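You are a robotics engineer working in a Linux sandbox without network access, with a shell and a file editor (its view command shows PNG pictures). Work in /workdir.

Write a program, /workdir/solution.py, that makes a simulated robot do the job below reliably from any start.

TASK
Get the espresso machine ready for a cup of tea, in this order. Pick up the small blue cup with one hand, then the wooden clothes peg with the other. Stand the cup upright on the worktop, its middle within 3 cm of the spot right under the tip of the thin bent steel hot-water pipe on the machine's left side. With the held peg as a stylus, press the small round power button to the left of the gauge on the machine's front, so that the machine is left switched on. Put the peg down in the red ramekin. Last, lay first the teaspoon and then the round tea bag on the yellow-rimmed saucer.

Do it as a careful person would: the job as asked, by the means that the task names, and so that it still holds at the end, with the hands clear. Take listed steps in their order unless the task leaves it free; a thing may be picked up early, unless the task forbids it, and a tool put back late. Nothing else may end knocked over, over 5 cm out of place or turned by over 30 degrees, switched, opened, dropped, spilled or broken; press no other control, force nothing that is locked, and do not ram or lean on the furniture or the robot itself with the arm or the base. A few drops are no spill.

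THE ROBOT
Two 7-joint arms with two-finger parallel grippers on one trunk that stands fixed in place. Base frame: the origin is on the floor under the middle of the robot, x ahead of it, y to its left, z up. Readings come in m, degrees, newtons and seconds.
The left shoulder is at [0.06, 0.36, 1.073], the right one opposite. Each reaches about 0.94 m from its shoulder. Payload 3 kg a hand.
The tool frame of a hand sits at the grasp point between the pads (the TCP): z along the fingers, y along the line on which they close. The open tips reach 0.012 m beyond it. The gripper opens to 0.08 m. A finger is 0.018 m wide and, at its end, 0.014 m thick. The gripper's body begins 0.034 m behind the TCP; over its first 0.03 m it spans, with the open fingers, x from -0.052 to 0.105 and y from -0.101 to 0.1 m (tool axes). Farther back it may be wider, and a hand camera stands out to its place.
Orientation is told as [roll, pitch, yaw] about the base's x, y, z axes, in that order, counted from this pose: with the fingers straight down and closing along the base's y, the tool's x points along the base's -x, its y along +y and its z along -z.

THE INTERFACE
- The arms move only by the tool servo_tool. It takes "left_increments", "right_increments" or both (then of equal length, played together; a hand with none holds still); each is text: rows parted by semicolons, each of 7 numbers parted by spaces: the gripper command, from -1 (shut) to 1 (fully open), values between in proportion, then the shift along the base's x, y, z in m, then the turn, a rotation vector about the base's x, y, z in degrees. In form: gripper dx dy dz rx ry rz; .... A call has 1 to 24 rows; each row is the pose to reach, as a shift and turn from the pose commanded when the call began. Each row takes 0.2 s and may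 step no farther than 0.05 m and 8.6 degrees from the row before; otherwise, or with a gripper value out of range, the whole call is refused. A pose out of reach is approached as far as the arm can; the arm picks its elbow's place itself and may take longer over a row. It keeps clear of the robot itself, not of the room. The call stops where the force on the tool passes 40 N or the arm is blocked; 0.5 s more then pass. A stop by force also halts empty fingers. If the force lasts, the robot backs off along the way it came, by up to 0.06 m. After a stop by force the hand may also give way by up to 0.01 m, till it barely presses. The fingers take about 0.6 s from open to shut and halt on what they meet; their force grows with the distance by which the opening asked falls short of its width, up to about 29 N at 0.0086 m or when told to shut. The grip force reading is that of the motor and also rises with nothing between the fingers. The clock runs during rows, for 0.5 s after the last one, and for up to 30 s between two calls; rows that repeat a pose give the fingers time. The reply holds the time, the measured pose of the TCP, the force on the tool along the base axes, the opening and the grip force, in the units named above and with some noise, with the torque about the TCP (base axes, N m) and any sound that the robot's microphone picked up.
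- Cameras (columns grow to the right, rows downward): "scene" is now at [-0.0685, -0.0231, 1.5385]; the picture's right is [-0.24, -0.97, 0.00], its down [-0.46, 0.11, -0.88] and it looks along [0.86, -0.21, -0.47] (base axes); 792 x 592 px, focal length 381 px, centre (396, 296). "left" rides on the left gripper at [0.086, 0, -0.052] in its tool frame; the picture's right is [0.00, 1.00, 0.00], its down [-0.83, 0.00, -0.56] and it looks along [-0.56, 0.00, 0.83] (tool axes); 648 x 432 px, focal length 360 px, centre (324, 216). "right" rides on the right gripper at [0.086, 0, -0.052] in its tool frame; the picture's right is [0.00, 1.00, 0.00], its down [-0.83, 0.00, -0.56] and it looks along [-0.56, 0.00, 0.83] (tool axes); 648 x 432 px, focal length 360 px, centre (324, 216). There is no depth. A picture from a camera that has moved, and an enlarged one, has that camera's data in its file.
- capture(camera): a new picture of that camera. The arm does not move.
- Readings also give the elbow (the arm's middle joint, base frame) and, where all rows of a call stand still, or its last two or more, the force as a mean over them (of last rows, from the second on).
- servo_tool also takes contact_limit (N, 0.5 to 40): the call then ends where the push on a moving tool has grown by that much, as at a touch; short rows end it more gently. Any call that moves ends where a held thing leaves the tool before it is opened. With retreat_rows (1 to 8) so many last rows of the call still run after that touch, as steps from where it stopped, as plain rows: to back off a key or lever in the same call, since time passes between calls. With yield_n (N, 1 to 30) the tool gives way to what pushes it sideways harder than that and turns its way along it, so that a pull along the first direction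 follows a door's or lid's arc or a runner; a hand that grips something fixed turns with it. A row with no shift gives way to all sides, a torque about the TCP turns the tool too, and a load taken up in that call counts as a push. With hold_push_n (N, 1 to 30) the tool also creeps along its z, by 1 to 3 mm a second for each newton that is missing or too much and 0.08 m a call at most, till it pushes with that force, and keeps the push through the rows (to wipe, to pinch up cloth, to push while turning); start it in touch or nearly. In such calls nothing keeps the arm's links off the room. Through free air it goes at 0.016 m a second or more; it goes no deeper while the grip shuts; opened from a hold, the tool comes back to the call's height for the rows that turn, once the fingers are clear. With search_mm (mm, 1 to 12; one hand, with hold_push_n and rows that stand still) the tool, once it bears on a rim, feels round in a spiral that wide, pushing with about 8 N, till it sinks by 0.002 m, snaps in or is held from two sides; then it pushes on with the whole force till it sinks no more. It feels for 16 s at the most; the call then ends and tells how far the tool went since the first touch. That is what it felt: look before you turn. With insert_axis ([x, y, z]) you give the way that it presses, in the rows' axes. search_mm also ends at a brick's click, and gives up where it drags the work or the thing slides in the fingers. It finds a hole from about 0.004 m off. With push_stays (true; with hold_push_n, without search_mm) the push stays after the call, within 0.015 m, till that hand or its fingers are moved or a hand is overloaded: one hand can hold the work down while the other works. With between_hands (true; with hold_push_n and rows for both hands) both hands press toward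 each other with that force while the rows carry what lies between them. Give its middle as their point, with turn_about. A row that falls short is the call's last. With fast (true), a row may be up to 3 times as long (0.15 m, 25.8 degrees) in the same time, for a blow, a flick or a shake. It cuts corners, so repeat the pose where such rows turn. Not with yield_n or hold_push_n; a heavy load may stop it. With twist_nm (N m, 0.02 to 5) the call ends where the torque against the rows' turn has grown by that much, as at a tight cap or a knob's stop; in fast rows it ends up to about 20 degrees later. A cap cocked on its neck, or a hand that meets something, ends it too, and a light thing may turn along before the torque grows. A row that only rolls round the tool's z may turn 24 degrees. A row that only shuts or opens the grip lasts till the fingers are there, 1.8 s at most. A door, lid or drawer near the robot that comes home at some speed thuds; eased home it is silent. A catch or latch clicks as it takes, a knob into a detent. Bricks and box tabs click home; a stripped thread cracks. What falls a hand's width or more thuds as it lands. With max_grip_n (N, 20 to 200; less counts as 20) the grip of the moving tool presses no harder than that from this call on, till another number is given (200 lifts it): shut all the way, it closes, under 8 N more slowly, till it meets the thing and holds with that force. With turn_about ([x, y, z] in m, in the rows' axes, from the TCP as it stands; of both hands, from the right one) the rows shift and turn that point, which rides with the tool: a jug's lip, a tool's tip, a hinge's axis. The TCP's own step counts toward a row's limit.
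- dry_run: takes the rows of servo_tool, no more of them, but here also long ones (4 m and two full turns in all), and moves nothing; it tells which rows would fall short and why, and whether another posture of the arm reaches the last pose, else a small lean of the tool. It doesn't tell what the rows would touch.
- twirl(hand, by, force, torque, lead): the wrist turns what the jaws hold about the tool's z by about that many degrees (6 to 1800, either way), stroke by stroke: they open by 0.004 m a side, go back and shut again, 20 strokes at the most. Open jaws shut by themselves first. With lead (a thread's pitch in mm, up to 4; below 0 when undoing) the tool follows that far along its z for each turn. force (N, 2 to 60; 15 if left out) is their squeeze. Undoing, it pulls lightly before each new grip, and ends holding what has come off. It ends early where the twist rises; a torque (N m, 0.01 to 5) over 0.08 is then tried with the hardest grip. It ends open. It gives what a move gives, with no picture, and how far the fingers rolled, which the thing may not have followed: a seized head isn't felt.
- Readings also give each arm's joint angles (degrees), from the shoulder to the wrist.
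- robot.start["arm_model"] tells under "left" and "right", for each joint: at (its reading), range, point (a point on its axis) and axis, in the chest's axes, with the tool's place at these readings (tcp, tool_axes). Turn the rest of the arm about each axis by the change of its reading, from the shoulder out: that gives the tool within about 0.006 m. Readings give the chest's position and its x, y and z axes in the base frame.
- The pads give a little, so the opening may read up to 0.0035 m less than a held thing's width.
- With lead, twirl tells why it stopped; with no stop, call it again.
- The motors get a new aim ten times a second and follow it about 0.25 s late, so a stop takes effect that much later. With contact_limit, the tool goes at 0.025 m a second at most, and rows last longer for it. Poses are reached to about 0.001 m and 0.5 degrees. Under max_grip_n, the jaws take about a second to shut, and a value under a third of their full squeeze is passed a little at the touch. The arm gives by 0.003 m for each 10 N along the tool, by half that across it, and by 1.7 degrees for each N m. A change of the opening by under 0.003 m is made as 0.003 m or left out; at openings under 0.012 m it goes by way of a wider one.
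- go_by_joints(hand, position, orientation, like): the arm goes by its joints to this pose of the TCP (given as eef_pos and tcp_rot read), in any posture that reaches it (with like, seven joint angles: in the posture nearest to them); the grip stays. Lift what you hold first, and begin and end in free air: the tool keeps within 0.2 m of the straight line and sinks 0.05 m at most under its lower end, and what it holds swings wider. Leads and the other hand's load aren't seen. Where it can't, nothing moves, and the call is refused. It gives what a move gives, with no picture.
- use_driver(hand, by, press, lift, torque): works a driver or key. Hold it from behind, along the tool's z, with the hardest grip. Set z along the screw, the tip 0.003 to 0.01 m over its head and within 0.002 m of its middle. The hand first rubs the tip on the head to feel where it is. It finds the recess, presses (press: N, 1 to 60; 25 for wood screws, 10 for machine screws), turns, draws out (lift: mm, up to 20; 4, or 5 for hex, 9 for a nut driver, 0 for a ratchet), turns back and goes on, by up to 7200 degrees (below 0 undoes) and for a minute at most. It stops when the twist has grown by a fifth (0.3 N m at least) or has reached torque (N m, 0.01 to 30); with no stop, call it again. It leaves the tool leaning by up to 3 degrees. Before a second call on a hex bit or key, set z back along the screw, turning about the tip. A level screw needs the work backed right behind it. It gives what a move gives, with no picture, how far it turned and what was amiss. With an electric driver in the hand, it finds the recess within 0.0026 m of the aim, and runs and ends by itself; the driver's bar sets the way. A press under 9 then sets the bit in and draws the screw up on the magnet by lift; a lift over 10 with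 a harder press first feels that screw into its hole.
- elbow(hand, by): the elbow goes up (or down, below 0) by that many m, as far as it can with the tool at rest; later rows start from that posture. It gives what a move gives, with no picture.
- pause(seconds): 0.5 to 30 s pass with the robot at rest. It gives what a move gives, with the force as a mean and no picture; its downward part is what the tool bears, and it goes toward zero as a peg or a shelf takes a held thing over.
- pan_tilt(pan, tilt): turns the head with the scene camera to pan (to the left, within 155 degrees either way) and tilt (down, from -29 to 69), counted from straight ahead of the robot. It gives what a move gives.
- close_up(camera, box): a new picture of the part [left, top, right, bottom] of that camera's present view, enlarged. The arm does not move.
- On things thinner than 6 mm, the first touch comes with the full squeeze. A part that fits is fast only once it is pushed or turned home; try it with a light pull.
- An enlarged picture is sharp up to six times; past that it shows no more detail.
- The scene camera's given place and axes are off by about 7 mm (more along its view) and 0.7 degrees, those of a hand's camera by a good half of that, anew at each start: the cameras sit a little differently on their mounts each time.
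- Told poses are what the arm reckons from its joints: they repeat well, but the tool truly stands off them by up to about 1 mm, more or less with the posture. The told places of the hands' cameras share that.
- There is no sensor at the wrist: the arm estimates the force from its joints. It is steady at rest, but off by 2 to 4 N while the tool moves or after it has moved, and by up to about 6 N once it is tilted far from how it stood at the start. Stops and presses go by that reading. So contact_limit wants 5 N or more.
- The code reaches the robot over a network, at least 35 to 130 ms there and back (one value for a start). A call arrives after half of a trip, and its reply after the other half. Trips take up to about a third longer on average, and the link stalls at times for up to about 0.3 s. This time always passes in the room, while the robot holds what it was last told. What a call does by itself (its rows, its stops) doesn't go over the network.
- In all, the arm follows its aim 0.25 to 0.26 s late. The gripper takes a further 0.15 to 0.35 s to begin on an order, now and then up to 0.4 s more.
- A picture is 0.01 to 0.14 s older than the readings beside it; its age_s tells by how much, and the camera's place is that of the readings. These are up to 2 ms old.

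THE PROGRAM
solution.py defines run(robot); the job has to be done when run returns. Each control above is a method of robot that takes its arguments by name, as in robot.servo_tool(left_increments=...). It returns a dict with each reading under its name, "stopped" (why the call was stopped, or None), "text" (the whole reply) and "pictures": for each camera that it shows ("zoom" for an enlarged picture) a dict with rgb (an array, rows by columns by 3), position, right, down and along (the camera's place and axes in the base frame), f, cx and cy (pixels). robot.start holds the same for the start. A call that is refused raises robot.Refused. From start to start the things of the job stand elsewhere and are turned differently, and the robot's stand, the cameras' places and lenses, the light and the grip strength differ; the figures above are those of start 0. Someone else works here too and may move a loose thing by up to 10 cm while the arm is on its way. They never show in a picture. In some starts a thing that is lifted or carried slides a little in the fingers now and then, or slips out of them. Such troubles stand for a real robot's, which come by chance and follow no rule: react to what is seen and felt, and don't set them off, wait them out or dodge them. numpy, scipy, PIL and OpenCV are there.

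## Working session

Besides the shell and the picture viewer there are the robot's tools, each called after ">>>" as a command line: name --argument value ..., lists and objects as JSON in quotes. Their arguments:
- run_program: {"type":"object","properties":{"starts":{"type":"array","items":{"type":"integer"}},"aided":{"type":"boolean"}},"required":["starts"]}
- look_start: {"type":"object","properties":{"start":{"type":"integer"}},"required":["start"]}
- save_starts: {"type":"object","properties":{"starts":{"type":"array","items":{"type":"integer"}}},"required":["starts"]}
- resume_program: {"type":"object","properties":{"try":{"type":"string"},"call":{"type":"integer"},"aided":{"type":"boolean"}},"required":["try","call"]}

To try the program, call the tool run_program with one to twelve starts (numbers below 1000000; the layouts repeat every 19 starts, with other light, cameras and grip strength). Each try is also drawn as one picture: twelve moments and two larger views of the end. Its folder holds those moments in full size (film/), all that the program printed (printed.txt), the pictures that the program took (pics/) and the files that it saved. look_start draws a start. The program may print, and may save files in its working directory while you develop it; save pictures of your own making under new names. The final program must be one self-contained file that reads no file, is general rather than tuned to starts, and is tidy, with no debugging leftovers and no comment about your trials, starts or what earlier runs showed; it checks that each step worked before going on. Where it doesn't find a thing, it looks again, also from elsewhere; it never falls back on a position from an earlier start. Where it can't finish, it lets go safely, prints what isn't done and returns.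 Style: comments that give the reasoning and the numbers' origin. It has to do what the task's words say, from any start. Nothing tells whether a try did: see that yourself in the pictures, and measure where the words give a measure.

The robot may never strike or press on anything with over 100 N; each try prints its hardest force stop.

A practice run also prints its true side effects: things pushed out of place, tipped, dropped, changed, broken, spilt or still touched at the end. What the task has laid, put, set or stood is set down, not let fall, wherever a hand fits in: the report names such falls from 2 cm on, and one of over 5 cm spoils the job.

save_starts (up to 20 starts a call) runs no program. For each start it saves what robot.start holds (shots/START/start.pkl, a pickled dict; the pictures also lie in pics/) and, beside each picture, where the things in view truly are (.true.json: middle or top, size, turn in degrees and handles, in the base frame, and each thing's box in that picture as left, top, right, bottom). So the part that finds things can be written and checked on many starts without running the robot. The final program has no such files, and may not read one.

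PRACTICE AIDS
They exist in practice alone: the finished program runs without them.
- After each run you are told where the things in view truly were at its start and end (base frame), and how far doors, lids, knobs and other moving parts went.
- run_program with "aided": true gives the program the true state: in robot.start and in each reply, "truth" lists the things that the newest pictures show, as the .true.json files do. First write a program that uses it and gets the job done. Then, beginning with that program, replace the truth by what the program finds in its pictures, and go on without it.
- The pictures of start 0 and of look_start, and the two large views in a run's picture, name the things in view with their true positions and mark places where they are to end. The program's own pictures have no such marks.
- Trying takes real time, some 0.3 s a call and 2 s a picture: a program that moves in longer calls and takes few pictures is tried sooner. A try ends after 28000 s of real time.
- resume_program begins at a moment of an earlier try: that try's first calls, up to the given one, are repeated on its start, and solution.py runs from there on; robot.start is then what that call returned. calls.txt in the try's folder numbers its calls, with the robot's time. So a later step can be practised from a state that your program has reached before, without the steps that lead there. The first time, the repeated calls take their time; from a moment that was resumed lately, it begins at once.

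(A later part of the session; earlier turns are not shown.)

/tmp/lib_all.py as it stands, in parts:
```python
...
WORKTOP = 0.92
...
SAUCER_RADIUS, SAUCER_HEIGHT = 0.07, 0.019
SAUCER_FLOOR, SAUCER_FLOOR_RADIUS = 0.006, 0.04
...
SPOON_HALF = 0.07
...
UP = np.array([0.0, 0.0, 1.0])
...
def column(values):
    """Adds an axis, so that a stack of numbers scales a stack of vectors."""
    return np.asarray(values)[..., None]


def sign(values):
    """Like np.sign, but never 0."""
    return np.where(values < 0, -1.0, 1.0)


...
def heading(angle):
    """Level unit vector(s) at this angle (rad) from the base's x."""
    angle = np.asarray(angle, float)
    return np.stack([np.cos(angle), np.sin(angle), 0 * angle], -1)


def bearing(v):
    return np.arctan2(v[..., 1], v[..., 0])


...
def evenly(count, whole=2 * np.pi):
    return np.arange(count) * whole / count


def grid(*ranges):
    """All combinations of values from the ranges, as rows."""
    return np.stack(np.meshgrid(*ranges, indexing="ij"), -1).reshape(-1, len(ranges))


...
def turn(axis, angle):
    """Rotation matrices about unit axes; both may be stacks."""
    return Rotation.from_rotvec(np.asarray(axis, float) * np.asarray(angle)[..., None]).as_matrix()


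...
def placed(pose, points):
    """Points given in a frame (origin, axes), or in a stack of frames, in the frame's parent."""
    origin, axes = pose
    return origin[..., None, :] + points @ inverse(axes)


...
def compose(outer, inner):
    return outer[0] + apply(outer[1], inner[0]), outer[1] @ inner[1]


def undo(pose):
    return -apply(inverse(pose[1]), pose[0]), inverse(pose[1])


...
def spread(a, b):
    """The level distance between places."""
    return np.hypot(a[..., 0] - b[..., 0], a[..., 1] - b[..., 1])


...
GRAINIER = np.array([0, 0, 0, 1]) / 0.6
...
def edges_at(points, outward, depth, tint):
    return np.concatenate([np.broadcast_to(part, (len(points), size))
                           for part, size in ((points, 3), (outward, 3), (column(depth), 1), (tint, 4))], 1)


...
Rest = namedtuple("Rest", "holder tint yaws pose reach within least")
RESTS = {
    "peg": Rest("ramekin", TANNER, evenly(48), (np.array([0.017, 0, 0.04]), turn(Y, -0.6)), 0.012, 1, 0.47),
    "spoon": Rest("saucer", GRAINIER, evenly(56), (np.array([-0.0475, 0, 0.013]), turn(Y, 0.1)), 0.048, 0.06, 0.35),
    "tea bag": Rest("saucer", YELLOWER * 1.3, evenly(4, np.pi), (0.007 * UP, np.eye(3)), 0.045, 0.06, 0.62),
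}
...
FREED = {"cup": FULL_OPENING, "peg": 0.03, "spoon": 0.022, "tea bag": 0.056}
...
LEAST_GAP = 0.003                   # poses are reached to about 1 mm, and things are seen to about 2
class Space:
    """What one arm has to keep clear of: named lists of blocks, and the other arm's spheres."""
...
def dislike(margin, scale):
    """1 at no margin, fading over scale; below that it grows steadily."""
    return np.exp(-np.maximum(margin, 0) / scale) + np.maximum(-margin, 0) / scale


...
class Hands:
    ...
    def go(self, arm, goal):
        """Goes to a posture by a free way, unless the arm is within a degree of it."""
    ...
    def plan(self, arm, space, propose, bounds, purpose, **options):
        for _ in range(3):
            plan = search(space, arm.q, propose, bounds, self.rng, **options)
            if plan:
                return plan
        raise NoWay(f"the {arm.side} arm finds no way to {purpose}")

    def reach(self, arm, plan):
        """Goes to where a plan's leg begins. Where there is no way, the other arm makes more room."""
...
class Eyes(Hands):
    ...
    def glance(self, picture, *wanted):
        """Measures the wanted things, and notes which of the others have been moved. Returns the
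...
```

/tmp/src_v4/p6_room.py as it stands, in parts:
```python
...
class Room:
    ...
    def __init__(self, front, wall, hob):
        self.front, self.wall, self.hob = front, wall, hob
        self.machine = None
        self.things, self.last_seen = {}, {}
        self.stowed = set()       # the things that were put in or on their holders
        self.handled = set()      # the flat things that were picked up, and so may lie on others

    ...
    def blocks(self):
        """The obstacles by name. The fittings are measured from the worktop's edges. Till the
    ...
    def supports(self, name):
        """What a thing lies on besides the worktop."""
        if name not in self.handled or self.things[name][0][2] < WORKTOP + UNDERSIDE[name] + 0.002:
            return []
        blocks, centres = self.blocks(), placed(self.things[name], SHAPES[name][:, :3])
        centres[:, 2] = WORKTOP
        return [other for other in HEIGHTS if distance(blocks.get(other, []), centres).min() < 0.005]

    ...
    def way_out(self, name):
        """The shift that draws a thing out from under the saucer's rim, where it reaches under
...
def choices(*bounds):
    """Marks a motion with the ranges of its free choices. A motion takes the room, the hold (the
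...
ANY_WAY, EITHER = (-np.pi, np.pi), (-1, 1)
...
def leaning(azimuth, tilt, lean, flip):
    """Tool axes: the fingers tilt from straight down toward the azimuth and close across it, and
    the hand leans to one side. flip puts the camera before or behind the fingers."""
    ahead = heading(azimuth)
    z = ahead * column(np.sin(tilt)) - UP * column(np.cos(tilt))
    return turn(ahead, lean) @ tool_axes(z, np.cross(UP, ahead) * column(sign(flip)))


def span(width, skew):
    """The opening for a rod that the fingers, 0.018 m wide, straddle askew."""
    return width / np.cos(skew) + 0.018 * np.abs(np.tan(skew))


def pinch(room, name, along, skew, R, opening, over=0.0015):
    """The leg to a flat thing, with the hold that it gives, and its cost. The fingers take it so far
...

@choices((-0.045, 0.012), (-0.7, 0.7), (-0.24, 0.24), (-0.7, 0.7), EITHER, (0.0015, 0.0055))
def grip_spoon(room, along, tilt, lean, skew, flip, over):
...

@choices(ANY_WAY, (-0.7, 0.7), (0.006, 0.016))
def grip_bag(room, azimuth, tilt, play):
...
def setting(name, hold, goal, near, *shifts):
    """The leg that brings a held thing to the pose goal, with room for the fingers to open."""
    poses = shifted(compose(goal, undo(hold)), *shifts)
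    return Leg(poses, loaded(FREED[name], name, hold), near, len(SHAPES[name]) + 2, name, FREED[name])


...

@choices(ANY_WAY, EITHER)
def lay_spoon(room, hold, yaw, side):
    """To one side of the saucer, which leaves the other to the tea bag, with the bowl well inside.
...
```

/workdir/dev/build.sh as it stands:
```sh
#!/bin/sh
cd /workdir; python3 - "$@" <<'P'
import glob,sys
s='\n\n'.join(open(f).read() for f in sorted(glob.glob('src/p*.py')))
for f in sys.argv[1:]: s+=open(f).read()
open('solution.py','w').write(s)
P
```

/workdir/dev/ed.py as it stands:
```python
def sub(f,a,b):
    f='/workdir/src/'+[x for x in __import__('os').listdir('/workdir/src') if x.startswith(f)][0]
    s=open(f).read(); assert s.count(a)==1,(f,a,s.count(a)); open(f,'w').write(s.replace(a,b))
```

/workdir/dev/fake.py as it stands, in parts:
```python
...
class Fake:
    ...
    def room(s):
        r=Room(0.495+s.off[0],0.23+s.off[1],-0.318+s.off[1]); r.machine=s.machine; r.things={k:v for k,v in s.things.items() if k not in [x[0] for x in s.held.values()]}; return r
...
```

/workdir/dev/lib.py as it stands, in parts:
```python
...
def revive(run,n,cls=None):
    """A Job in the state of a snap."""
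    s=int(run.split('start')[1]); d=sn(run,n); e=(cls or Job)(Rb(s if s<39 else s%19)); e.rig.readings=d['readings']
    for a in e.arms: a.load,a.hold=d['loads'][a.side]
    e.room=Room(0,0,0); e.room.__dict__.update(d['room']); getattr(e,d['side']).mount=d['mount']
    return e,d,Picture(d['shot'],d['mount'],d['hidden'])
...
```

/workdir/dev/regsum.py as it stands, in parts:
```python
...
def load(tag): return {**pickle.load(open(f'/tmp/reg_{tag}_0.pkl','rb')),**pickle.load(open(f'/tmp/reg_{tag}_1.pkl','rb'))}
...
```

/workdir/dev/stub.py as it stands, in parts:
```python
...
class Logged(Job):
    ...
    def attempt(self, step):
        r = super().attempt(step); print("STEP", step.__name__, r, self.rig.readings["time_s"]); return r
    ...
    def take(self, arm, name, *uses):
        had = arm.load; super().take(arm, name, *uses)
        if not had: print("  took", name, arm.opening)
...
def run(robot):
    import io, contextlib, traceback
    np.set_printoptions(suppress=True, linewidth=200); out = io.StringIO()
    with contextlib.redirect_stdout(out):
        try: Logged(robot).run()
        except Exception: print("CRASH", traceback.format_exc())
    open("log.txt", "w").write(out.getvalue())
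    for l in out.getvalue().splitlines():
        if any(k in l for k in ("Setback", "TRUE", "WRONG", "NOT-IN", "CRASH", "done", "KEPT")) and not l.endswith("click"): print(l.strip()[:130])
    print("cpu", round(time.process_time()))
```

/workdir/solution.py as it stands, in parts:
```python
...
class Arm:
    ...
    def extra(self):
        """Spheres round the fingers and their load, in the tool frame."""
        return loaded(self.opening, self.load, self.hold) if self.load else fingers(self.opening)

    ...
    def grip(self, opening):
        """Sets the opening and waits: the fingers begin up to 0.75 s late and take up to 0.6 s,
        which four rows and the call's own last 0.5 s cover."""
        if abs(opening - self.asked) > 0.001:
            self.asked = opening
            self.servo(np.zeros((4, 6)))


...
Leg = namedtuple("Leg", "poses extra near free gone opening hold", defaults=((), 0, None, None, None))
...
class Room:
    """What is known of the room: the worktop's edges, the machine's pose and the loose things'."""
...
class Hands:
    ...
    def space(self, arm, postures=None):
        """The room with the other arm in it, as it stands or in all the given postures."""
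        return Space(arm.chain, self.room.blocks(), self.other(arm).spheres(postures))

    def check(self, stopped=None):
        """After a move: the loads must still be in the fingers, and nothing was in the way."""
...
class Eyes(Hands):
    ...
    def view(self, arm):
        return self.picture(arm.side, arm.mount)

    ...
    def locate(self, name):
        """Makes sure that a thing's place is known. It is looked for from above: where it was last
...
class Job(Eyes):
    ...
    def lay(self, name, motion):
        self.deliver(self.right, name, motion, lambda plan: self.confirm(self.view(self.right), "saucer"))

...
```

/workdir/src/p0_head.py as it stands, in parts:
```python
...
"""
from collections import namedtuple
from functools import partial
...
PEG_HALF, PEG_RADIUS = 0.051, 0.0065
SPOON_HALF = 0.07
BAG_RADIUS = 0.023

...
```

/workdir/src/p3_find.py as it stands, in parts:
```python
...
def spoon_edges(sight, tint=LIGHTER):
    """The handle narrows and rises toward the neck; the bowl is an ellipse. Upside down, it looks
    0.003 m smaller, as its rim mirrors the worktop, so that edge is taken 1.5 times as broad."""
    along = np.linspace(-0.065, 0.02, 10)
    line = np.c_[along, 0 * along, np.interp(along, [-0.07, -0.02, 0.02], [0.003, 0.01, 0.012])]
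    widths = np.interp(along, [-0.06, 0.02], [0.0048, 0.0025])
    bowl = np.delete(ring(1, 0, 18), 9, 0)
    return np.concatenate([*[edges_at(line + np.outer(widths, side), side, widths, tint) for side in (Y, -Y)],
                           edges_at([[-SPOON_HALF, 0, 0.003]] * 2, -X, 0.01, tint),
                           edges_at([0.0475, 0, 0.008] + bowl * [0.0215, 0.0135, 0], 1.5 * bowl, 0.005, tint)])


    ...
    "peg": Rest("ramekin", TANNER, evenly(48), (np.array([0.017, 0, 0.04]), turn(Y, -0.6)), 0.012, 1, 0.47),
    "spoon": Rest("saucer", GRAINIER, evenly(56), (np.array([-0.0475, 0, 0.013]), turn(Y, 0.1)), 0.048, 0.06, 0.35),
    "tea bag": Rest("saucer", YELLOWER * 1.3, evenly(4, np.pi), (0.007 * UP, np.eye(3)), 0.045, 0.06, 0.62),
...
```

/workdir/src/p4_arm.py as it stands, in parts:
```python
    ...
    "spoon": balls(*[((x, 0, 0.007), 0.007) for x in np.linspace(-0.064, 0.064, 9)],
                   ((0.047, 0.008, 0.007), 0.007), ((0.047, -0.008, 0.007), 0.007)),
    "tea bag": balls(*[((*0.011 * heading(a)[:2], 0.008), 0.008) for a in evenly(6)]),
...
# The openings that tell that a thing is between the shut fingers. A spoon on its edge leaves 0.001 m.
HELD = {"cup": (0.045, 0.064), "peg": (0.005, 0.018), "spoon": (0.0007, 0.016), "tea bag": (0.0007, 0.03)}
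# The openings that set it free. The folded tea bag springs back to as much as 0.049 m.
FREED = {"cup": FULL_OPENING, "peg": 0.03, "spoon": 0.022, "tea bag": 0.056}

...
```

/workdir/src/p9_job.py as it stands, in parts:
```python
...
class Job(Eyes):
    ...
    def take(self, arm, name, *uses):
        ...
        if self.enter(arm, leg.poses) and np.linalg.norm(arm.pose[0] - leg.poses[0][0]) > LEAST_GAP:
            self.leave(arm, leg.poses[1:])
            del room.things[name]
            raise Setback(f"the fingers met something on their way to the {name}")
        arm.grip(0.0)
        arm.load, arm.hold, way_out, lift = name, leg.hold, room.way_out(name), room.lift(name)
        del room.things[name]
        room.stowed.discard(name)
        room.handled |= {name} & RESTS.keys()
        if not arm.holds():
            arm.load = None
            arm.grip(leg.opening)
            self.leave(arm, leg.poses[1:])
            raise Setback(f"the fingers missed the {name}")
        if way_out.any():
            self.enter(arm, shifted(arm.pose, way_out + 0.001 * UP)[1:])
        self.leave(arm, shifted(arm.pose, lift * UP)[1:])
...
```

View /workdir/dev/m1.png

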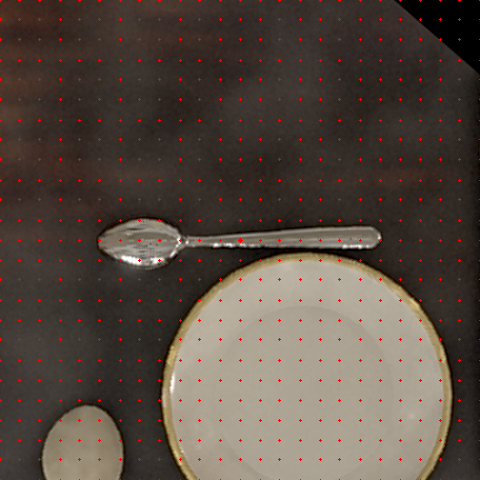

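```bash
cd /workdir && for r in runs/01[1-6]_*; do [ -f $r/log.txt ] && awk -v r=$(basename $r) '/plan right take the spoon/{p=$0} /TRUE moved spoon/{t=$NF} /took spoon|missed the spoon/{sub(/.*spoon \[/,"",p); sub(/\].*/,"",p); split(p,a," "); printf "%s al %s tilt %s lean %s over %s lay %s -> %s\n", r, a[1],a[2],a[3],a[6], t, ($1=="took"?$3:"MISS")}' $r/log.txt; done | awk '($7>0.06||$7<-0.06||$9>0.0025||$11!="->")' | cut -c1-110
```

```text
011_start49 al 0.002 tilt -0.064 lean -0.126 over 0.002 lay  -> 0.0049
012_start52 al -0.019 tilt 0.145 lean 0.002 over 0.002 lay 176 -> 0.0064
012_start53 al 0.004 tilt -0.087 lean 0.002 over 0.002 lay 0 -> 0.0053
013_start58 al 0.002 tilt -0.146 lean -0.093 over 0.002 lay  -> 0.0049
013_start60 al 0.008 tilt -0.257 lean -0.005 over 0.003 lay  -> 0.0044
013_start63 al 0.004 tilt 0.059 lean -0.134 over 0.005 lay  -> 0.0046
013_start66 al 0.001 tilt -0.23 lean -0.003 over 0.002 lay 18 -> 0.0051
015_start73 al 0.011 tilt -0.029 lean 0.152 over 0.005 lay  -> 0.0046
015_start77 al 0.003 tilt -0.036 lean -0.094 over 0.002 lay  -> 0.0048
016_start1 al 0.012 tilt 0.076 lean -0.141 over 0.005 lay 18 -> 0.0046
016_start2 al 0.012 tilt -0.369 lean -0.035 over 0.005 lay 12 -> 0.002
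016_start3 al 0.008 tilt -0.144 lean 0.005 over 0.002 lay 6 -> 0.0053
016_start4 al 0.003 tilt 0.211 lean 0.001 over 0.002 lay 17 -> 0.0049
016_start6 al 0. tilt 0.005 lean -0.135 over 0.005 lay  -> MISS
016_start6 al 0.003 tilt 0.042 lean -0.141 over 0.003 lay  -> 0.0048
016_start6 al 0.011 tilt -0.374 lean -0.002 over 0.002 lay 176 -> MISS
016_start6 al 0.012 tilt -0.481 lean -0.028 over 0.002 lay 176 -> MISS
016_start6 al 0.012 tilt -0.409 lean -0.029 over 0.002 lay 176 -> MISS
016_start6 al 0.012 tilt -0.519 lean 0. over 0.002 lay 176 -> MISS
016_start6 al 0.011 tilt -0.463 lean -0.032 over 0.003 lay 176 -> MISS
016_start7 al 0.012 tilt -0.082 lean -0.003 over 0.002 lay 13 -> 0.0045
```

```bash
cd /workdir && rm -rf /tmp/src_v5 && cp -r src /tmp/src_v5 && cat > /tmp/e1.py <<'E'
import sys; sys.path.insert(0,'/workdir/dev')
from ed import sub
sub('p0','from collections import namedtuple','from collections import Counter, namedtuple')
sub('p0','SPOON_HALF = 0.07\n','SPOON_HALF, SPOON_BOWL = 0.07, 0.0475     # the middle of the bowl, from that of the spoon\n')
sub('p3','edges_at([0.0475, 0, 0.008] + bowl','edges_at([SPOON_BOWL, 0, 0.008] + bowl')
sub('p3','''"spoon": Rest("saucer", GRAINIER, evenly(56), (np.array([-0.0475, 0, 0.013]), turn(Y, 0.1)), 0.048, 0.06, 0.35),''',
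         '''"spoon": Rest("saucer", GRAINIER, evenly(56), (0.013 * UP - SPOON_BOWL * X, turn(Y, 0.1)), 0.048, 0.06, 0.35),''')
sub('p4','((0.047, 0.008, 0.007), 0.007), ((0.047, -0.008, 0.007), 0.007)),','((SPOON_BOWL, 0.008, 0.007), 0.007), ((SPOON_BOWL, -0.008, 0.007), 0.007)),')
sub('p4','"spoon": (0.0007, 0.016)','"spoon": (0.0007, 0.032)')
sub('p4','"spoon": 0.022, "tea bag": 0.056','"spoon": 0.036, "tea bag": 0.056')
sub('p6','''        self.handled = set()      # the flat things that were picked up, and so may lie on others''',
         '''        self.handled = Counter()  # how often each flat thing was gripped; it may then lie on others''')
sub('p9','''        room.handled |= {name} & RESTS.keys()''','''        room.handled.update({name} & RESTS.keys())''')
s=open('/workdir/src/p6_room.py').read()
a=s.index('@choices((-0.045, 0.012)'); b=s.index('@choices(ANY_WAY, (-0.7, 0.7), (0.006, 0.016))')
s=s[:a]+'''@choices((-0.06, 0.035), (-0.7, 0.7), (-0.24, 0.24), (-0.7, 0.7), EITHER, (0.0015, 0.004))
def grip_spoon(room, along, tilt, lean, skew, flip, over):
    """Near the neck, where the spoon balances and its handle arches 0.01 m over the worktop. Fingers
    that lean roll the flat handle on its edge, so they rather take it higher up. Past the neck,
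    they go across the bowl, which is 0.027 m wide. A spoon that was gripped before may lie upside
    down, its neck flat on the ground: then they go right down, to bowl and neck by turns."""
    before, by_bowl = room.handled["spoon"], along > 0.012
    R = leaning(bearing(room.things["spoon"][1][:, 0]) + skew, tilt, lean, flip)
    arch = 0 if before else np.interp(along, [-0.045, -0.01], [0.3, 1]) * ~by_bowl
    leg, cost = pinch(room, "spoon", np.where(by_bowl, SPOON_BOWL, along), skew, R,
                      span(np.where(by_bowl, 0.04, 0.02), skew), over * arch)
    askew = tilt ** 2 + 3 * np.abs(lean) + 30 * lean ** 2 + 2 * np.abs(skew)
    return leg, cost + askew + 100 * over + 60 * np.maximum(-along, 0) + 3 * (by_bowl != before % 2)


'''+s[b:]
a=s.index('@choices(ANY_WAY, EITHER)\ndef lay_spoon'); b=s.index('GRIPS = ')
s=s[:a]+'''def laying(room, name, hold, place, axes):
    """The leg that lays a thing at a place on the saucer, or just so much higher that the opened
    fingers stay off its slope; also how far out those reach. It begins so low that a thing which
    slips there falls by less than 0.05 m."""
    corners = grid([-0.009, 0.009], np.array([-1, 1]) * (FREED[name] / 2 + 0.014), [0.012])
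    tips = placed(compose((place, axes), undo(hold)), corners)
    out = spread(tips, room.things["saucer"][0])
    slope = WORKTOP + np.interp(out, [SAUCER_FLOOR_RADIUS, SAUCER_RADIUS], [SAUCER_FLOOR, SAUCER_HEIGHT])
    place = place + column(np.maximum(slope + 0.004 - tips[..., 2], 0).max(1)) * UP
    return setting(name, hold, (place, axes), ("saucer", "worktop"), 0.038 * UP), out.max(1)


@choices(ANY_WAY, EITHER)
def lay_spoon(room, hold, yaw, side):
    """To one side of the saucer, which leaves the other to the tea bag, with the bowl well inside.
    The handle stands out over the rim, and had better not point at the tea bag. The spoon comes
    down level till its handle is on the rim, so the bowl sinks by 0.01 m when it is let go."""
    axes = turn(UP, yaw)
    place = room.things["saucer"][0] + 0.018 * column(sign(side)) * axes[:, :, 1] - 0.01 * axes[:, :, 0] + 0.016 * UP
    end, bag = place - SPOON_HALF * axes[:, :, 0], room.things.get("tea bag")
    cost = 0 if bag is None else 2 * dislike(spread(end, bag[0]) - 0.03, 0.03)
    return laying(room, "spoon", hold, place, axes)[0], cost


@choices(ANY_WAY, ANY_WAY, (0, 0.03))
def lay_bag(room, hold, yaw, azimuth, off):
    """As near the saucer's middle as the spoon allows."""
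    place = room.things["saucer"][0] + column(off) * heading(azimuth) + (SAUCER_FLOOR + LEAST_GAP) * UP
    leg, out = laying(room, "tea bag", hold, place, turn(UP, yaw))
    return leg, 60 * out


'''+s[b:]
open('/workdir/src/p6_room.py','w').write(s)
E
python3 /tmp/e1.py && sed -i "s/e.room.__dict__.update(d\['room'\]);/e.room.__dict__.update(d['room']); e.room.handled=Counter(e.room.handled);/" dev/lib.py && cat > dev/t51.py <<'E'
exec(open('/workdir/dev/lib.py').read())
for run,n in (('016_start1',24),('016_start6',None),('016_start3',15),('012_start52',None)):
    if n is None:
        L=open(f'/workdir/runs/{run}/log.txt').read().splitlines(); i=[k for k,l in enumerate(L) if 'spoon slipped' in l][0]
        n=int([l for l in L[i:] if l.startswith(' snap')][0].split()[1])
    e,d,P=revive(run,n); room=e.room
    if 'spoon' not in e.glance(P,'spoon'): print(run,'unseen'); continue
    for k in (1,2):
        room.handled['spoon']=k
        def propose(*c):
            leg,cost=grip_spoon(room,*c[:6]); return [(leg,cost),lay_spoon(room,leg.hold,*c[6:])]
        try:
            pl=e.plan(e.right,Space(e.right.chain,room.blocks()),propose,[grip_spoon.bounds,lay_spoon.bounds],'x'); print(run,k,pl.choice.round(3),pl.poses[0][0],pl.leg.opening,room.supports('spoon'))
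        except NoWay as x: print(run,k,x)
E
python3 dev/t51.py; cat dev/fk.sh
```

```text
016_start1 1 [ 0.025 -0.161  0.013  0.045  0.212  0.002  2.852  0.458] [ 0.6654 -0.149   0.9337] 0.04084947302631391 []
016_start1 2 [ 0.02  -0.013  0.001  0.036  0.931  0.002  2.92   0.917] [ 0.6654 -0.1501  0.9321] 0.04066459161409723 []
016_start6 1 [ 0.021  0.13  -0.028 -0.092  0.329  0.002  2.909  0.534] [ 0.6584 -0.1713  0.9415] 0.04183085207686074 ['saucer']
016_start6 2 [ 0.01  -0.116 -0.044 -0.018  0.256  0.002  0.783  0.583] [ 0.6332 -0.1961  0.9415] 0.02032291849189211 ['saucer']
016_start3 1 [ 0.015  0.125 -0.067 -0.125 -0.99   0.002  2.724  0.392] [ 0.6142 -0.1687  0.9429] 0.04256665757150127 ['saucer']
016_start3 2 [ 0.007 -0.158 -0.003 -0.043 -0.101  0.002  2.642  0.915] [ 0.6525 -0.1635  0.9415] 0.020797102460148098 ['saucer']
012_start52 1 [-0.018  0.126 -0.006  0.001 -0.351  0.003  0.25   0.94 ] [ 0.7015 -0.1981  0.9332] 0.020022712939620557 []
012_start52 2 [-0.011  0.287 -0.005  0.02  -0.911  0.002 -0.125  0.911] [ 0.6994 -0.1927  0.9342] 0.020372852789256556 []
#!/bin/sh
# fk.sh seed [-d]
cd /workdir/dev; python3 fake.py $2 $1 0 2 4 6 8 10 12 14 16 18 > /tmp/fa.txt 2>&1 & (sleep 1; python3 fake.py $2 $1 1 3 5 7 9 11 13 15 17 > /tmp/fb.txt 2>&1); wait; cat /tmp/fa.txt /tmp/fb.txt | sort -n
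```

```bash
cd /workdir && cat > dev/cycles.py <<'E'

# ================= development stress test: spoon drop cycles only
_Logged = Logged
class Logged(_Logged):
    def run(self):
        dice = np.random.default_rng(int(time.time() * 1000) % 100000)
        self.attempt(self.look_round); room, arm = self.room, self.right
        for k in range(3):
            def drop():
                self.locate("saucer"); self.take(arm, "spoon", lay_spoon)
                middle = room.things["saucer"][0]; a = dice.uniform(-0.6, 1.2); r = dice.uniform(0.03, 0.11)
                c = middle + r * heading(a); roll = dice.choice([0, 0.9, -0.9]); y0 = dice.uniform(-3, 3)
                def propose(dx, dy, z, yaw):
                    thing = c + np.stack([dx, dy, z], -1), turn(UP, yaw) @ turn(X, roll)
                    return [(Leg([compose(thing, undo(arm.hold))], arm.extra()), 30 * z + 0.5 * np.abs(np.sin(yaw - y0)))]
                plan = self.plan(arm, self.space(arm), propose, [[(-0.01, 0.01), (-0.01, 0.01), (0.045, 0.12), ANY_WAY]], "view", least=0.008)
                self.go(arm, plan.postures[0]); arm.grip(0.05); arm.grip(0.0)
                room.handled["spoon"] = 1
                try: self.check()
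                except Setback: pass
            if not self.attempt(drop): break
            self.view(arm); t0 = self.T.get("teaspoon"); m = room.things["saucer"][0]
            ok = self.attempt(lambda: self.lay("spoon", lay_spoon)); t = self.T.get("teaspoon")
            f = lambda t: t and (round(spread(np.array(t["centre"]), m) * 1000), t["centre"][2], t.get("tilt"))
            print("CYCLE done", k, "fell", f(t0), "->", ok, f(t), "grips", room.handled["spoon"] - 1)
            if not ok: break
            room.stowed.discard("spoon")
        self.attempt(lambda: self.lay("tea bag", lay_bag)); self.attempt(self.let_go)
E
sed -i 's/if any(k in l for k in ("Setback", "TRUE", "WRONG"/if any(k in l for k in ("Setback", *(() if "CYCLE" in out.getvalue() else ("TRUE",)), "WRONG"/' dev/stub.py; sh dev/build.sh dev/stub.py dev/cycles.py && python3 -c "import ast;ast.parse(open('solution.py').read())"
```

```text
(no output)
```

>>> run_program --starts '[1,2,3,4,5,6]' --aided true

```text
start 1: the program ran to its end; ended at 179 s after 56 calls; force stops 0; side effects: teaspoon was dropped, not set down; teaspoon was let fall 7 cm into its place; picture: runs/017_start1/film.png
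truly, at the start (base frame, m): espresso cup middle [0.699, -0.11, 0.949], turned 0.0 degrees; dolly peg middle [0.6, 0.149, 0.926], turned 0.0 degrees; hot water spout spot top [0.777, 0.066, 0.92], turned 0.0 degrees; espresso power button middle [0.824, -0.02, 1.203], slid to -0.0 (shut 0.0, open 0.003); ramekin middle [0.57, 0.02, 0.943], turned 0.0 degrees; teaspoon middle [0.72, -0.24, 0.927], turned 0.0 degrees; saucer middle [0.59, -0.23, 0.929], turned 0.0 degrees; tea bag middle [0.56, -0.12, 0.925]
truly, at the end (base frame, m): espresso cup middle [0.699, -0.11, 0.949], turned 0.0 degrees; dolly peg middle [0.6, 0.149, 0.926], turned 0.0 degrees; hot water spout spot top [0.777, 0.066, 0.92], turned 0.0 degrees; espresso power button middle [0.824, -0.02, 1.203], slid to -0.0 (shut 0.0, open 0.003); ramekin middle [0.57, 0.02, 0.943], turned 0.0 degrees; teaspoon middle [0.657, -0.25, 0.927], turned 69.0 degrees; saucer middle [0.59, -0.23, 0.929], turned 0.0 degrees; tea bag middle [0.593, -0.229, 0.933]; fridge door middle [0.511, 0.574, 1.486], turned to 0.0 degrees (shut 0.0, open 100.0)
truly, parts that move: espresso power button slides from 0 (shut) to 3 (open) mm: -0 at the start, -0 to -0 on the way, -0 at the end; fridge door turns from 0 (shut) to 100 (open) degrees: 0 at the start, 0 to 0 on the way, 0 at the end; brew button slides from 0 (shut) to 3 (open) mm: -0 at the start, -0 to -0 on the way, -0 at the end; hot water dial turns from 0 (shut) to 90 (open) degrees: 0 at the start, 0 to 0 on the way, 0 at the end; group head clamp slides from 0 (shut) to 9 (open) mm: 0 at the start, 0 to 0 on the way, 0 at the end; kettle lid turns from 0 (shut) to 82 (open) degrees: -0 at the start, -0 to -0 on the way, -0 at the end; kettle switch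 turns from 0 (shut) to 14 (open) degrees: 0 at the start, 0 to 0 on the way, 0 at the end; cutlery top drawer slides from 0 (shut) to 420 (open) mm: 0 at the start, 0 to 0 on the way, 0 at the end
Setback: the right arm finds no way to take the spoon.
Setback: the right arm finds no way to take the spoon.
Setback: the right arm finds no way to take the spoon.
Setback: the right arm finds no way to take the spoon.
Setback: the right arm finds no way to take the spoon.
Setback: the right arm finds no way to take the spoon.
Setback: the right arm finds no way to take the spoon.
Setback: the right arm finds no way to take the spoon.
CYCLE done 0 fell (69, 0.927, 18) -> False (69, 0.927, 18) grips 0
cpu 107

start 2: the program ran to its end; ended at 370 s after 166 calls; force stops 0; side effects: none; picture: runs/017_start2/film.png
truly, at the start (base frame, m): espresso cup middle [0.684, 0.041, 0.949], turned 0.0 degrees; dolly peg middle [0.713, 0.214, 0.926], turned -157.0 degrees; hot water spout spot top [0.777, 0.116, 0.92], turned 0.0 degrees; espresso power button middle [0.824, 0.03, 1.203], slid to -0.0 (shut 0.0, open 0.003); ramekin middle [0.527, 0.203, 0.943], turned -85.0 degrees; teaspoon middle [0.748, -0.168, 0.927], turned 26.0 degrees; saucer middle [0.59, -0.18, 0.929], turned 0.0 degrees; tea bag middle [0.56, -0.07, 0.925]; fridge door middle [0.511, 0.624, 1.486], turned to 0.0 degrees (shut 0.0, open 100.0)
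truly, at the end (base frame, m): espresso cup middle [0.684, 0.041, 0.949], turned 0.0 degrees; dolly peg middle [0.713, 0.214, 0.926], turned -157.0 degrees; hot water spout spot top [0.777, 0.116, 0.92], turned 0.0 degrees; espresso power button middle [0.824, 0.03, 1.203], slid to -0.0 (shut 0.0, open 0.003); ramekin middle [0.527, 0.203, 0.943], turned -85.0 degrees; teaspoon middle [0.606, -0.183, 0.943], turned -36.0 degrees; saucer middle [0.591, -0.187, 0.929], turned 0.0 degrees; tea bag middle [0.576, -0.204, 0.933]
truly, parts that move: espresso power button slides from 0 (shut) to 3 (open) mm: -0 at the start, -0 to -0 on the way, -0 at the end; fridge door turns from 0 (shut) to 100 (open) degrees: 0 at the start, 0 to 0 on the way, 0 at the end; brew button slides from 0 (shut) to 3 (open) mm: -0 at the start, -0 to -0 on the way, -0 at the end; hot water dial turns from 0 (shut) to 90 (open) degrees: 0 at the start, 0 to 0 on the way, 0 at the end; group head clamp slides from 0 (shut) to 9 (open) mm: 0 at the start, 0 to 0 on the way, 0 at the end; kettle lid turns from 0 (shut) to 82 (open) degrees: -0 at the start, -0 to -0 on the way, -0 at the end; kettle switch turns from 0 (shut) to 14 (open) degrees: 0 at the start, 0 to 0 on the way, 0 at the end; far hob knob turns from 0 (shut) to 160 (open) degrees: 0 at the start, 0 to 0 on the way, 0 at the end
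Setback: the spoon slipped out of the fingers.
CYCLE done 0 fell (86, 0.927, 18) -> True (36, 0.94, 10) grips 1
Setback: the spoon slipped out of the fingers.
Setback: the spoon slipped out of the fingers.
CYCLE done 1 fell (79, 0.935, 8) -> True (27, 0.94, 6) grips 1
CYCLE done 2 fell (44, 0.938, 13) -> True (15, 0.943, 20) grips 1
cpu 125

start 3: the program ran to its end; ended at 336 s after 152 calls; force stops 0; side effects: none; picture: runs/017_start3/film.png
truly, at the start (base frame, m): espresso cup middle [0.739, 0.068, 0.949], turned 0.0 degrees; dolly peg middle [0.748, 0.182, 0.926], turned 32.0 degrees; hot water spout spot top [0.827, 0.116, 0.92], turned 0.0 degrees; espresso power button middle [0.874, 0.03, 1.203], slid to -0.0 (shut 0.0, open 0.003); ramekin middle [0.581, 0.162, 0.943], turned 104.0 degrees; teaspoon middle [0.826, -0.178, 0.927], turned -126.0 degrees; saucer middle [0.64, -0.18, 0.929], turned 0.0 degrees; tea bag middle [0.61, -0.07, 0.925]; fridge door middle [0.561, 0.624, 1.486], turned to 0.0 degrees (shut 0.0, open 100.0)
truly, at the end (base frame, m): espresso cup middle [0.739, 0.068, 0.949], turned 0.0 degrees; dolly peg middle [0.748, 0.182, 0.926], turned 32.0 degrees; hot water spout spot top [0.827, 0.116, 0.92], turned 0.0 degrees; espresso power button middle [0.874, 0.03, 1.203], slid to -0.0 (shut 0.0, open 0.003); ramekin middle [0.581, 0.162, 0.943], turned 104.0 degrees; teaspoon middle [0.654, -0.191, 0.94], turned 147.0 degrees; saucer middle [0.637, -0.186, 0.929], turned 0.0 degrees; tea bag middle [0.623, -0.212, 0.933]
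truly, parts that move: espresso power button slides from 0 (shut) to 3 (open) mm: -0 at the start, -0 to -0 on the way, -0 at the end; fridge door turns from 0 (shut) to 100 (open) degrees: 0 at the start, 0 to 0 on the way, 0 at the end; brew button slides from 0 (shut) to 3 (open) mm: -0 at the start, -0 to -0 on the way, -0 at the end; hot water dial turns from 0 (shut) to 90 (open) degrees: 0 at the start, 0 to 0 on the way, 0 at the end; group head clamp slides from 0 (shut) to 9 (open) mm: 0 at the start, 0 to 0 on the way, 0 at the end; kettle lid turns from 0 (shut) to 82 (open) degrees: -0 at the start, -0 to -0 on the way, -0 at the end; kettle switch turns from 0 (shut) to 14 (open) degrees: 0 at the start, 0 to 0 on the way, 0 at the end; cutlery top drawer slides from 0 (shut) to 420 (open) mm: 0 at the start, 0 to 0 on the way, 0 at the end
CYCLE done 0 fell (75, 0.927, 13) -> True (20, 0.94, 14) grips 1
CYCLE done 1 fell (69, 0.937, 3) -> True (33, 0.94, 12) grips 1
Setback: the spoon slipped out of the fingers.
Setback: the fingers missed the spoon.
CYCLE done 2 fell (120, 0.927, 18) -> True (17, 0.94, 6) grips 2
cpu 106

start 4: the program ran to its end; ended at 380 s after 171 calls; force stops 0; side effects: teaspoon was dropped, not set down; teaspoon was let fall 5 cm into its place; picture: runs/017_start4/film.png
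truly, at the start (base frame, m): espresso cup middle [0.783, -0.16, 0.949], turned 0.0 degrees; dolly peg middle [0.764, 0.065, 0.926], turned -148.0 degrees; hot water spout spot top [0.877, 0.016, 0.92], turned 0.0 degrees; ramekin middle [0.669, -0.067, 0.943], turned 105.0 degrees; teaspoon middle [0.867, -0.269, 0.927], turned 158.0 degrees; saucer middle [0.69, -0.28, 0.929], turned 0.0 degrees; tea bag middle [0.66, -0.17, 0.925]; fridge door middle [0.611, 0.524, 1.486], turned to 0.0 degrees (shut 0.0, open 100.0)
truly, at the end (base frame, m): espresso cup middle [0.783, -0.16, 0.949], turned 0.0 degrees; dolly peg middle [0.764, 0.065, 0.926], turned -148.0 degrees; hot water spout spot top [0.877, 0.016, 0.92], turned 0.0 degrees; ramekin middle [0.669, -0.067, 0.943], turned 105.0 degrees; teaspoon middle [0.702, -0.297, 0.94], turned 156.0 degrees; saucer middle [0.691, -0.274, 0.929], turned -5.0 degrees; tea bag middle [0.702, -0.252, 0.933]
truly, parts that move: fridge door turns from 0 (shut) to 100 (open) degrees: 0 at the start, 0 to 0 on the way, 0 at the end; hot water dial turns from 0 (shut) to 90 (open) degrees: 0 at the start, 0 to 0 on the way, 0 at the end; group head clamp slides from 0 (shut) to 9 (open) mm: 0 at the start, 0 to 0 on the way, 0 at the end; kettle lid turns from 0 (shut) to 82 (open) degrees: -0 at the start, -0 to -0 on the way, -0 at the end; espresso power button slides from 0 (shut) to 3 (open) mm: -0 at the start, -0 to -0 on the way, -0 at the end; brew button slides from 0 (shut) to 3 (open) mm: -0 at the start, -0 to -0 on the way, -0 at the end; kettle switch turns from 0 (shut) to 14 (open) degrees: 0 at the start, 0 to 0 on the way, 0 at the end; far hob knob turns from 0 (shut) to 160 (open) degrees: 0 at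 the start, 0 to 0 on the way, 0 at the end
Setback: the fingers missed the spoon.
glance ('spoon',) sau 0.89 0mm | spo 0.54 28mm -176d WRONG | tea 0.36 - | tea* 0.39 - 0.6s
CYCLE done 0 fell (45, 0.935, 2) -> True (20, 0.943, 4) grips 2
glance ('spoon',) sau 0.90 1mm | cup 0.51 - | cup* 0.51 - | spo 0.60 16mm 177d WRONG | tea 1.00 2mm 0.6s
Setback: the fingers missed the spoon.
glance ('spoon',) sau 0.84 1mm | cup 0.46 - | cup* 0.46 - | spo 0.56 15mm 179d WRONG | tea* 0.31 - 0.6s
CYCLE done 1 fell (67, 0.937, 10) -> True (21, 0.94, 6) grips 1
CYCLE done 2 fell (40, 0.939, 5) -> True (27, 0.94, 15) grips 1
cpu 112

start 5: the program ran to its end; ended at 324 s after 147 calls; force stops 0; side effects: none; picture: runs/017_start5/film.png
truly, at the start (base frame, m): espresso cup middle [0.868, -0.159, 0.949], turned 0.0 degrees; dolly peg middle [0.778, 0.085, 0.926], turned -3.0 degrees; hot water spout spot top [0.877, 0.066, 0.92], turned 0.0 degrees; ramekin middle [0.678, -0.015, 0.943], turned 164.0 degrees; teaspoon middle [0.864, -0.224, 0.927], turned 175.0 degrees; saucer middle [0.69, -0.23, 0.929], turned 0.0 degrees; tea bag middle [0.66, -0.12, 0.925]
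truly, at the end (base frame, m): espresso cup middle [0.868, -0.159, 0.949], turned 0.0 degrees; dolly peg middle [0.778, 0.085, 0.926], turned -3.0 degrees; hot water spout spot top [0.877, 0.066, 0.92], turned 0.0 degrees; ramekin middle [0.678, -0.015, 0.943], turned 164.0 degrees; teaspoon middle [0.707, -0.247, 0.94], turned 160.0 degrees; saucer middle [0.69, -0.23, 0.929], turned 0.0 degrees; tea bag middle [0.704, -0.206, 0.933]
truly, parts that move: hot water dial turns from 0 (shut) to 90 (open) degrees: 0 at the start, 0 to 0 on the way, 0 at the end; group head clamp slides from 0 (shut) to 9 (open) mm: 0 at the start, 0 to 0 on the way, 0 at the end; kettle lid turns from 0 (shut) to 82 (open) degrees: -0 at the start, -0 to -0 on the way, -0 at the end; espresso power button slides from 0 (shut) to 3 (open) mm: -0 at the start, -0 to -0 on the way, -0 at the end; brew button slides from 0 (shut) to 3 (open) mm: -0 at the start, -0 to -0 on the way, -0 at the end; kettle switch turns from 0 (shut) to 14 (open) degrees: 0 at the start, 0 to 0 on the way, 0 at the end; cutlery top drawer slides from 0 (shut) to 420 (open) mm: 0 at the start, 0 to 0 on the way, 0 at the end; far hob knob turns from 0 (shut) to 160 (open) degrees: 0 at the start, 0 to 0 on the way, 0 at the end
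CYCLE done 0 fell (57, 0.938, 13) -> True (25, 0.94, 8) grips 1
glance ('spoon',) sau 0.91 1mm | cup 0.94 2mm | spo 0.52 63mm -71d WRONG | tea 0.44 - | tea* 0.44 - 0.6s
CYCLE done 1 fell (44, 0.939, 16) -> True (25, 0.94, 8) grips 1
glance ('spoon',) sau 0.95 2mm | cup 0.92 1mm | spo 0.54 64mm -73d WRONG | tea 0.55 - | tea* 0.55 - 0.6s
CYCLE done 2 fell (65, 0.937, 4) -> True (26, 0.94, 12) grips 1
glance ('tea bag',) sau 0.48 - | sau* 0.48 - | ram 0.81 2mm | peg* 0.73 27mm -0d WRONG | tea 1.00 0mm 0.2s
cpu 108

start 6: the program ran to its end; ended at 329 s after 145 calls; force stops 0; side effects: none; picture: runs/017_start6/film.png
truly, at the start (base frame, m): espresso cup middle [0.774, -0.124, 0.949], turned 0.0 degrees; dolly peg middle [0.718, 0.137, 0.926], turned 143.0 degrees; hot water spout spot top [0.827, 0.116, 0.92], turned 0.0 degrees; espresso power button middle [0.874, 0.03, 1.203], slid to -0.0 (shut 0.0, open 0.003); ramekin middle [0.608, 0.044, 0.943], turned 79.0 degrees; teaspoon middle [0.799, -0.21, 0.927], turned -15.0 degrees; saucer middle [0.64, -0.18, 0.929], turned 0.0 degrees; tea bag middle [0.61, -0.07, 0.925]
truly, at the end (base frame, m): espresso cup middle [0.774, -0.124, 0.949], turned 0.0 degrees; dolly peg middle [0.718, 0.137, 0.926], turned 143.0 degrees; hot water spout spot top [0.827, 0.116, 0.92], turned 0.0 degrees; espresso power button middle [0.874, 0.03, 1.203], slid to -0.0 (shut 0.0, open 0.003); ramekin middle [0.608, 0.044, 0.943], turned 79.0 degrees; teaspoon middle [0.621, -0.145, 0.938], turned 139.0 degrees; saucer middle [0.639, -0.188, 0.929], turned 0.0 degrees; tea bag middle [0.627, -0.215, 0.933]
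truly, parts that move: espresso power button slides from 0 (shut) to 3 (open) mm: -0 at the start, -0 to -0 on the way, -0 at the end; brew button slides from 0 (shut) to 3 (open) mm: -0 at the start, -0 to -0 on the way, -0 at the end; hot water dial turns from 0 (shut) to 90 (open) degrees: 0 at the start, 0 to 0 on the way, 0 at the end; group head clamp slides from 0 (shut) to 9 (open) mm: 0 at the start, 0 to 0 on the way, 0 at the end; kettle lid turns from 0 (shut) to 82 (open) degrees: -0 at the start, -0 to -0 on the way, -0 at the end; kettle switch turns from 0 (shut) to 14 (open) degrees: 0 at the start, 0 to 0 on the way, 0 at the end; far hob knob turns from 0 (shut) to 160 (open) degrees: 0 at the start, 0 to 0 on the way, 0 at the end; cutlery top drawer slides from 0 (shut) to 420 (open) mm: 0 at the start, 0 to 0 on the way, 0 at the end
Setback: the spoon slipped out of the fingers.
CYCLE done 0 fell (72, 0.936, 3) -> True (25, 0.94, 12) grips 2
CYCLE done 1 fell (60, 0.938, 4) -> True (27, 0.94, 14) grips 1
Setback: the spoon is not where it was.
glance ('spoon',) sau 0.96 1mm | ram 0.33 - | ram* 0.33 - | cup 0.94 1mm | spo* 0.59 13mm 3d WRONG | peg 0.20 - | peg* 0.38 - | te
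glance ('spoon',) sau 0.82 1mm | cup 0.64 1mm | spo 0.45 18mm -2d WRONG | tea 0.55 - | tea* 0.55 - 0.5s
CYCLE done 2 fell (13, 0.942, 5) -> True (48, 0.938, 14) grips 1
cpu 114
```

```bash
cd /workdir && cat > /tmp/e2.py <<'E'
import sys; sys.path.insert(0,'/workdir/dev')
from ed import sub
s=open('/workdir/src/p6_room.py').read()
a=s.index('@choices((-0.06, 0.035)'); b=s.index('@choices(ANY_WAY, (-0.7, 0.7), (0.006, 0.016))')
s=s[:a]+'''@choices((-0.06, 0.035), (-0.7, 0.7), (-0.24, 0.24), (-1, 1), EITHER, (0.0015, 0.004))
def grip_spoon(room, along, tilt, lean, skew, flip, over):
    """Near the neck, where the spoon balances and its handle arches 0.01 m over the worktop. Fingers
    that lean roll the flat handle on its edge, so they rather take it higher up. Past the neck,
    they go across the bowl, 0.043 by 0.027 m, which is too round to turn in them. A spoon that was
    gripped before may lie upside down, its neck flat on the ground: then the fingers go right
    down, to bowl and neck by turns."""
    before, by_bowl = room.handled["spoon"], along > 0.012
    R = leaning(bearing(room.things["spoon"][1][:, 0]) + skew, tilt, lean, flip)
    opening = np.where(by_bowl, np.hypot(0.043 * np.sin(skew), 0.027 * np.cos(skew)) + 0.012, span(0.02, skew))
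    arch = 0 if before else np.interp(along, [-0.045, -0.01], [0.3, 1]) * ~by_bowl
    leg, cost = pinch(room, "spoon", np.where(by_bowl, SPOON_BOWL, along), skew * ~by_bowl, R, opening, over * arch)
    askew = tilt ** 2 + 3 * np.abs(lean) + 30 * lean ** 2 + 2 * np.abs(skew)
    return leg, cost + askew + 100 * over + 60 * np.maximum(-along, 0) + 3 * (by_bowl != before % 2)


'''+s[b:]
open('/workdir/src/p6_room.py','w').write(s)
sub('p4','"spoon": (0.0007, 0.032)','"spoon": (0.0007, 0.043)')
sub('p4','"spoon": 0.036, "tea bag": 0.056','"spoon": 0.045, "tea bag": 0.056')
E
python3 /tmp/e2.py; grep -n "snap\|spo" runs/017_start1/log.txt | cut -c1-170 | tail -22 | head -14; cat > dev/t51.py <<'E'
exec(open('/workdir/dev/lib.py').read())
for a in sys.argv[1:]:
    run,n=a.split(':')
    e,d,P=revive(run,n); room=e.room
    if 'spoon' not in e.glance(P,'spoon'): print(run,'unseen'); continue
    sp=room.things['spoon']; print((room.things['saucer'][0]-sp[0])@sp[1], room.way_out('spoon'))
    for k in (1,2):
        room.handled['spoon']=k
        def propose(*c):
            leg,cost=grip_spoon(room,*c[:6]); return [(leg,cost),lay_spoon(room,leg.hold,*c[6:])]
        try:
            pl=e.plan(e.right,Space(e.right.chain,room.blocks()),propose,[grip_spoon.bounds,lay_spoon.bounds],'x'); print(run,k,pl.choice.round(3),pl.poses[0][0],pl.leg.opening,room.supports('spoon'))
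        except NoWay as x: print(run,k,x)
E
```

```text
19:   resting spoon 0.0 None
20:   glance ('spoon',) sau 1.00 0mm | cup 0.75 2mm | tea 0.40 - | tea* 0.40 - 15.9s
21:Setback: the right arm finds no way to take the spoon.
22:Setback: the right arm finds no way to take the spoon.
23:Setback: the right arm finds no way to take the spoon.
24:Setback: the right arm finds no way to take the spoon.
25:Setback: the right arm finds no way to take the spoon.
26:Setback: the right arm finds no way to take the spoon.
27:Setback: the right arm finds no way to take the spoon.
28: snap 8 call 32 t 90.8 right ['rests', 'deliver']
30:   resting spoon 0.23 None
31: snap 9 call 34 t 117.7 right ['rests', 'deliver']
33:   resting spoon 0.19 None
34: snap 10 call 36 t 121.1 right ['rests', 'deliver']
```

```bash
cd /workdir && python3 dev/t51.py 017_start1:7 016_start1:24; grep " snap [67] " runs/017_start1/log.txt; grep " snap 20 " runs/016_start1/log.txt
cat > dev/mkresume.py <<'E'
"""mkresume.py RUN SNAP 'steps' : builds a solution.py that goes on from a snap's state."""
import sys,pickle,base64,subprocess,zlib
run,n,steps=sys.argv[1:4]; s=int(run.split('start')[1])
subprocess.run(['sh','dev/build.sh','dev/stub.py'])
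d=pickle.load(open(f'runs/{run}/snap{int(n):02d}.pkl','rb')); st=pickle.load(open(f'shots/{s if s<39 else s%19}/start.pkl','rb'))
st['pictures'].pop('scene',None)
blob=base64.b64encode(zlib.compress(pickle.dumps((st,d['room'],d['mount'],d['side'],d['loads'])))).decode()
open('solution.py','a').write(f'''
import base64, zlib
_Logged = Logged
class Logged(_Logged):
    def __init__(self, robot):
        st, room, mount, side, loads = pickle.loads(zlib.decompress(base64.b64decode("{blob}")))
        class Fake: start = st
        super().__init__(Fake); self.rig.robot, self.rig.readings = robot, robot.start; self.off = None
        self.room = Room(0, 0, 0); self.room.__dict__.update(room); self.room.handled = Counter(self.room.handled)
        getattr(self, side).mount = mount
        for a in self.arms:
            a.load, a.hold = loads[a.side]; a.asked = 0.0 if a.load else a.opening
    def run(self):
        {steps}
''')
E
python3 dev/mkresume.py 017_start1 7 'self.attempt(lambda: self.lay("spoon", lay_spoon)); self.attempt(lambda: self.lay("tea bag", lay_bag)); self.attempt(self.let_go)'; ls -la solution.py
```

```text
[-0.0102  0.0702  0.    ] [ 0.012  -0.0063  0.    ]
017_start1 1 [ 0.032  0.126  0.001 -0.624  0.188  0.002 -2.9    0.577] [ 0.6768 -0.2049  0.9331] 0.045344623105623025 []
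017_start1 2 [ 0.025  0.121  0.005 -0.628  0.269  0.002  2.093 -0.196] [ 0.6769 -0.2049  0.9332] 0.04539783665947969 []
[-0.0292  0.0789  0.    ] [ 0.005 -0.     0.   ]
016_start1 1 [0.027 0.107 0.005 0.005 0.262 0.002 2.904 0.123] [ 0.6654 -0.1509  0.9331] 0.03900051886490226 []
016_start1 2 [ 0.019  0.093  0.003 -0.004  0.671  0.002  2.814  0.217] [ 0.6654 -0.1508  0.9329] 0.03900030337630095 []
 snap 6 call 28 t 54.3 right ['run', 'run']
 snap 7 call 30 t 57.1 right ['locate', 'take']
 snap 20 call 126 t 252.9 right ['locate', 'take']
-rw-r--r-- 1 agent agent 1463949 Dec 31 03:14 solution.py
```

>>> resume_program --try "017_start1" --call 30 --aided true

```text
start 1: the program ran to its end; ended at 322 s after 56 calls; force stops 0; side effects: teaspoon was dropped, not set down; teaspoon was let fall 7 cm into its place; picture: runs/018_start1/film.png
truly, at the start (base frame, m): espresso cup middle [0.699, -0.11, 0.949], turned 0.0 degrees; dolly peg middle [0.6, 0.149, 0.926], turned 0.0 degrees; hot water spout spot top [0.777, 0.066, 0.92], turned 0.0 degrees; espresso power button middle [0.824, -0.02, 1.203], slid to -0.0 (shut 0.0, open 0.003); ramekin middle [0.57, 0.02, 0.943], turned 0.0 degrees; teaspoon middle [0.72, -0.24, 0.927], turned 0.0 degrees; saucer middle [0.59, -0.23, 0.929], turned 0.0 degrees; tea bag middle [0.56, -0.12, 0.925]
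truly, at the end (base frame, m): espresso cup middle [0.699, -0.11, 0.949], turned 0.0 degrees; dolly peg middle [0.6, 0.149, 0.926], turned 0.0 degrees; hot water spout spot top [0.777, 0.066, 0.92], turned 0.0 degrees; espresso power button middle [0.824, -0.02, 1.203], slid to -0.0 (shut 0.0, open 0.003); ramekin middle [0.57, 0.02, 0.943], turned 0.0 degrees; teaspoon middle [0.657, -0.25, 0.927], turned 69.0 degrees; saucer middle [0.59, -0.23, 0.929], turned 0.0 degrees; tea bag middle [0.592, -0.232, 0.933]; fridge door middle [0.511, 0.574, 1.486], turned to 0.0 degrees (shut 0.0, open 100.0)
truly, parts that move: espresso power button slides from 0 (shut) to 3 (open) mm: -0 at the start, -0 to -0 on the way, -0 at the end; fridge door turns from 0 (shut) to 100 (open) degrees: 0 at the start, 0 to 0 on the way, 0 at the end; brew button slides from 0 (shut) to 3 (open) mm: -0 at the start, -0 to -0 on the way, -0 at the end; hot water dial turns from 0 (shut) to 90 (open) degrees: 0 at the start, 0 to 0 on the way, 0 at the end; group head clamp slides from 0 (shut) to 9 (open) mm: 0 at the start, 0 to 0 on the way, 0 at the end; kettle lid turns from 0 (shut) to 82 (open) degrees: -0 at the start, -0 to -0 on the way, -0 at the end; kettle switch turns from 0 (shut) to 14 (open) degrees: 0 at the start, 0 to 0 on the way, 0 at the end; cutlery top drawer slides from 0 (shut) to 420 (open) mm: 0 at the start, 0 to 0 on the way, 0 at the end
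Setback: the spoon is not where it was.
Setback: the spoon is not where it was.
Setback: the spoon is not where it was.
Setback: the spoon is not where it was.
Setback: the spoon is not where it was.
Setback: the spoon is not where it was.
Setback: the spoon is not where it was.
Setback: the spoon is not where it was.
cpu 194
```

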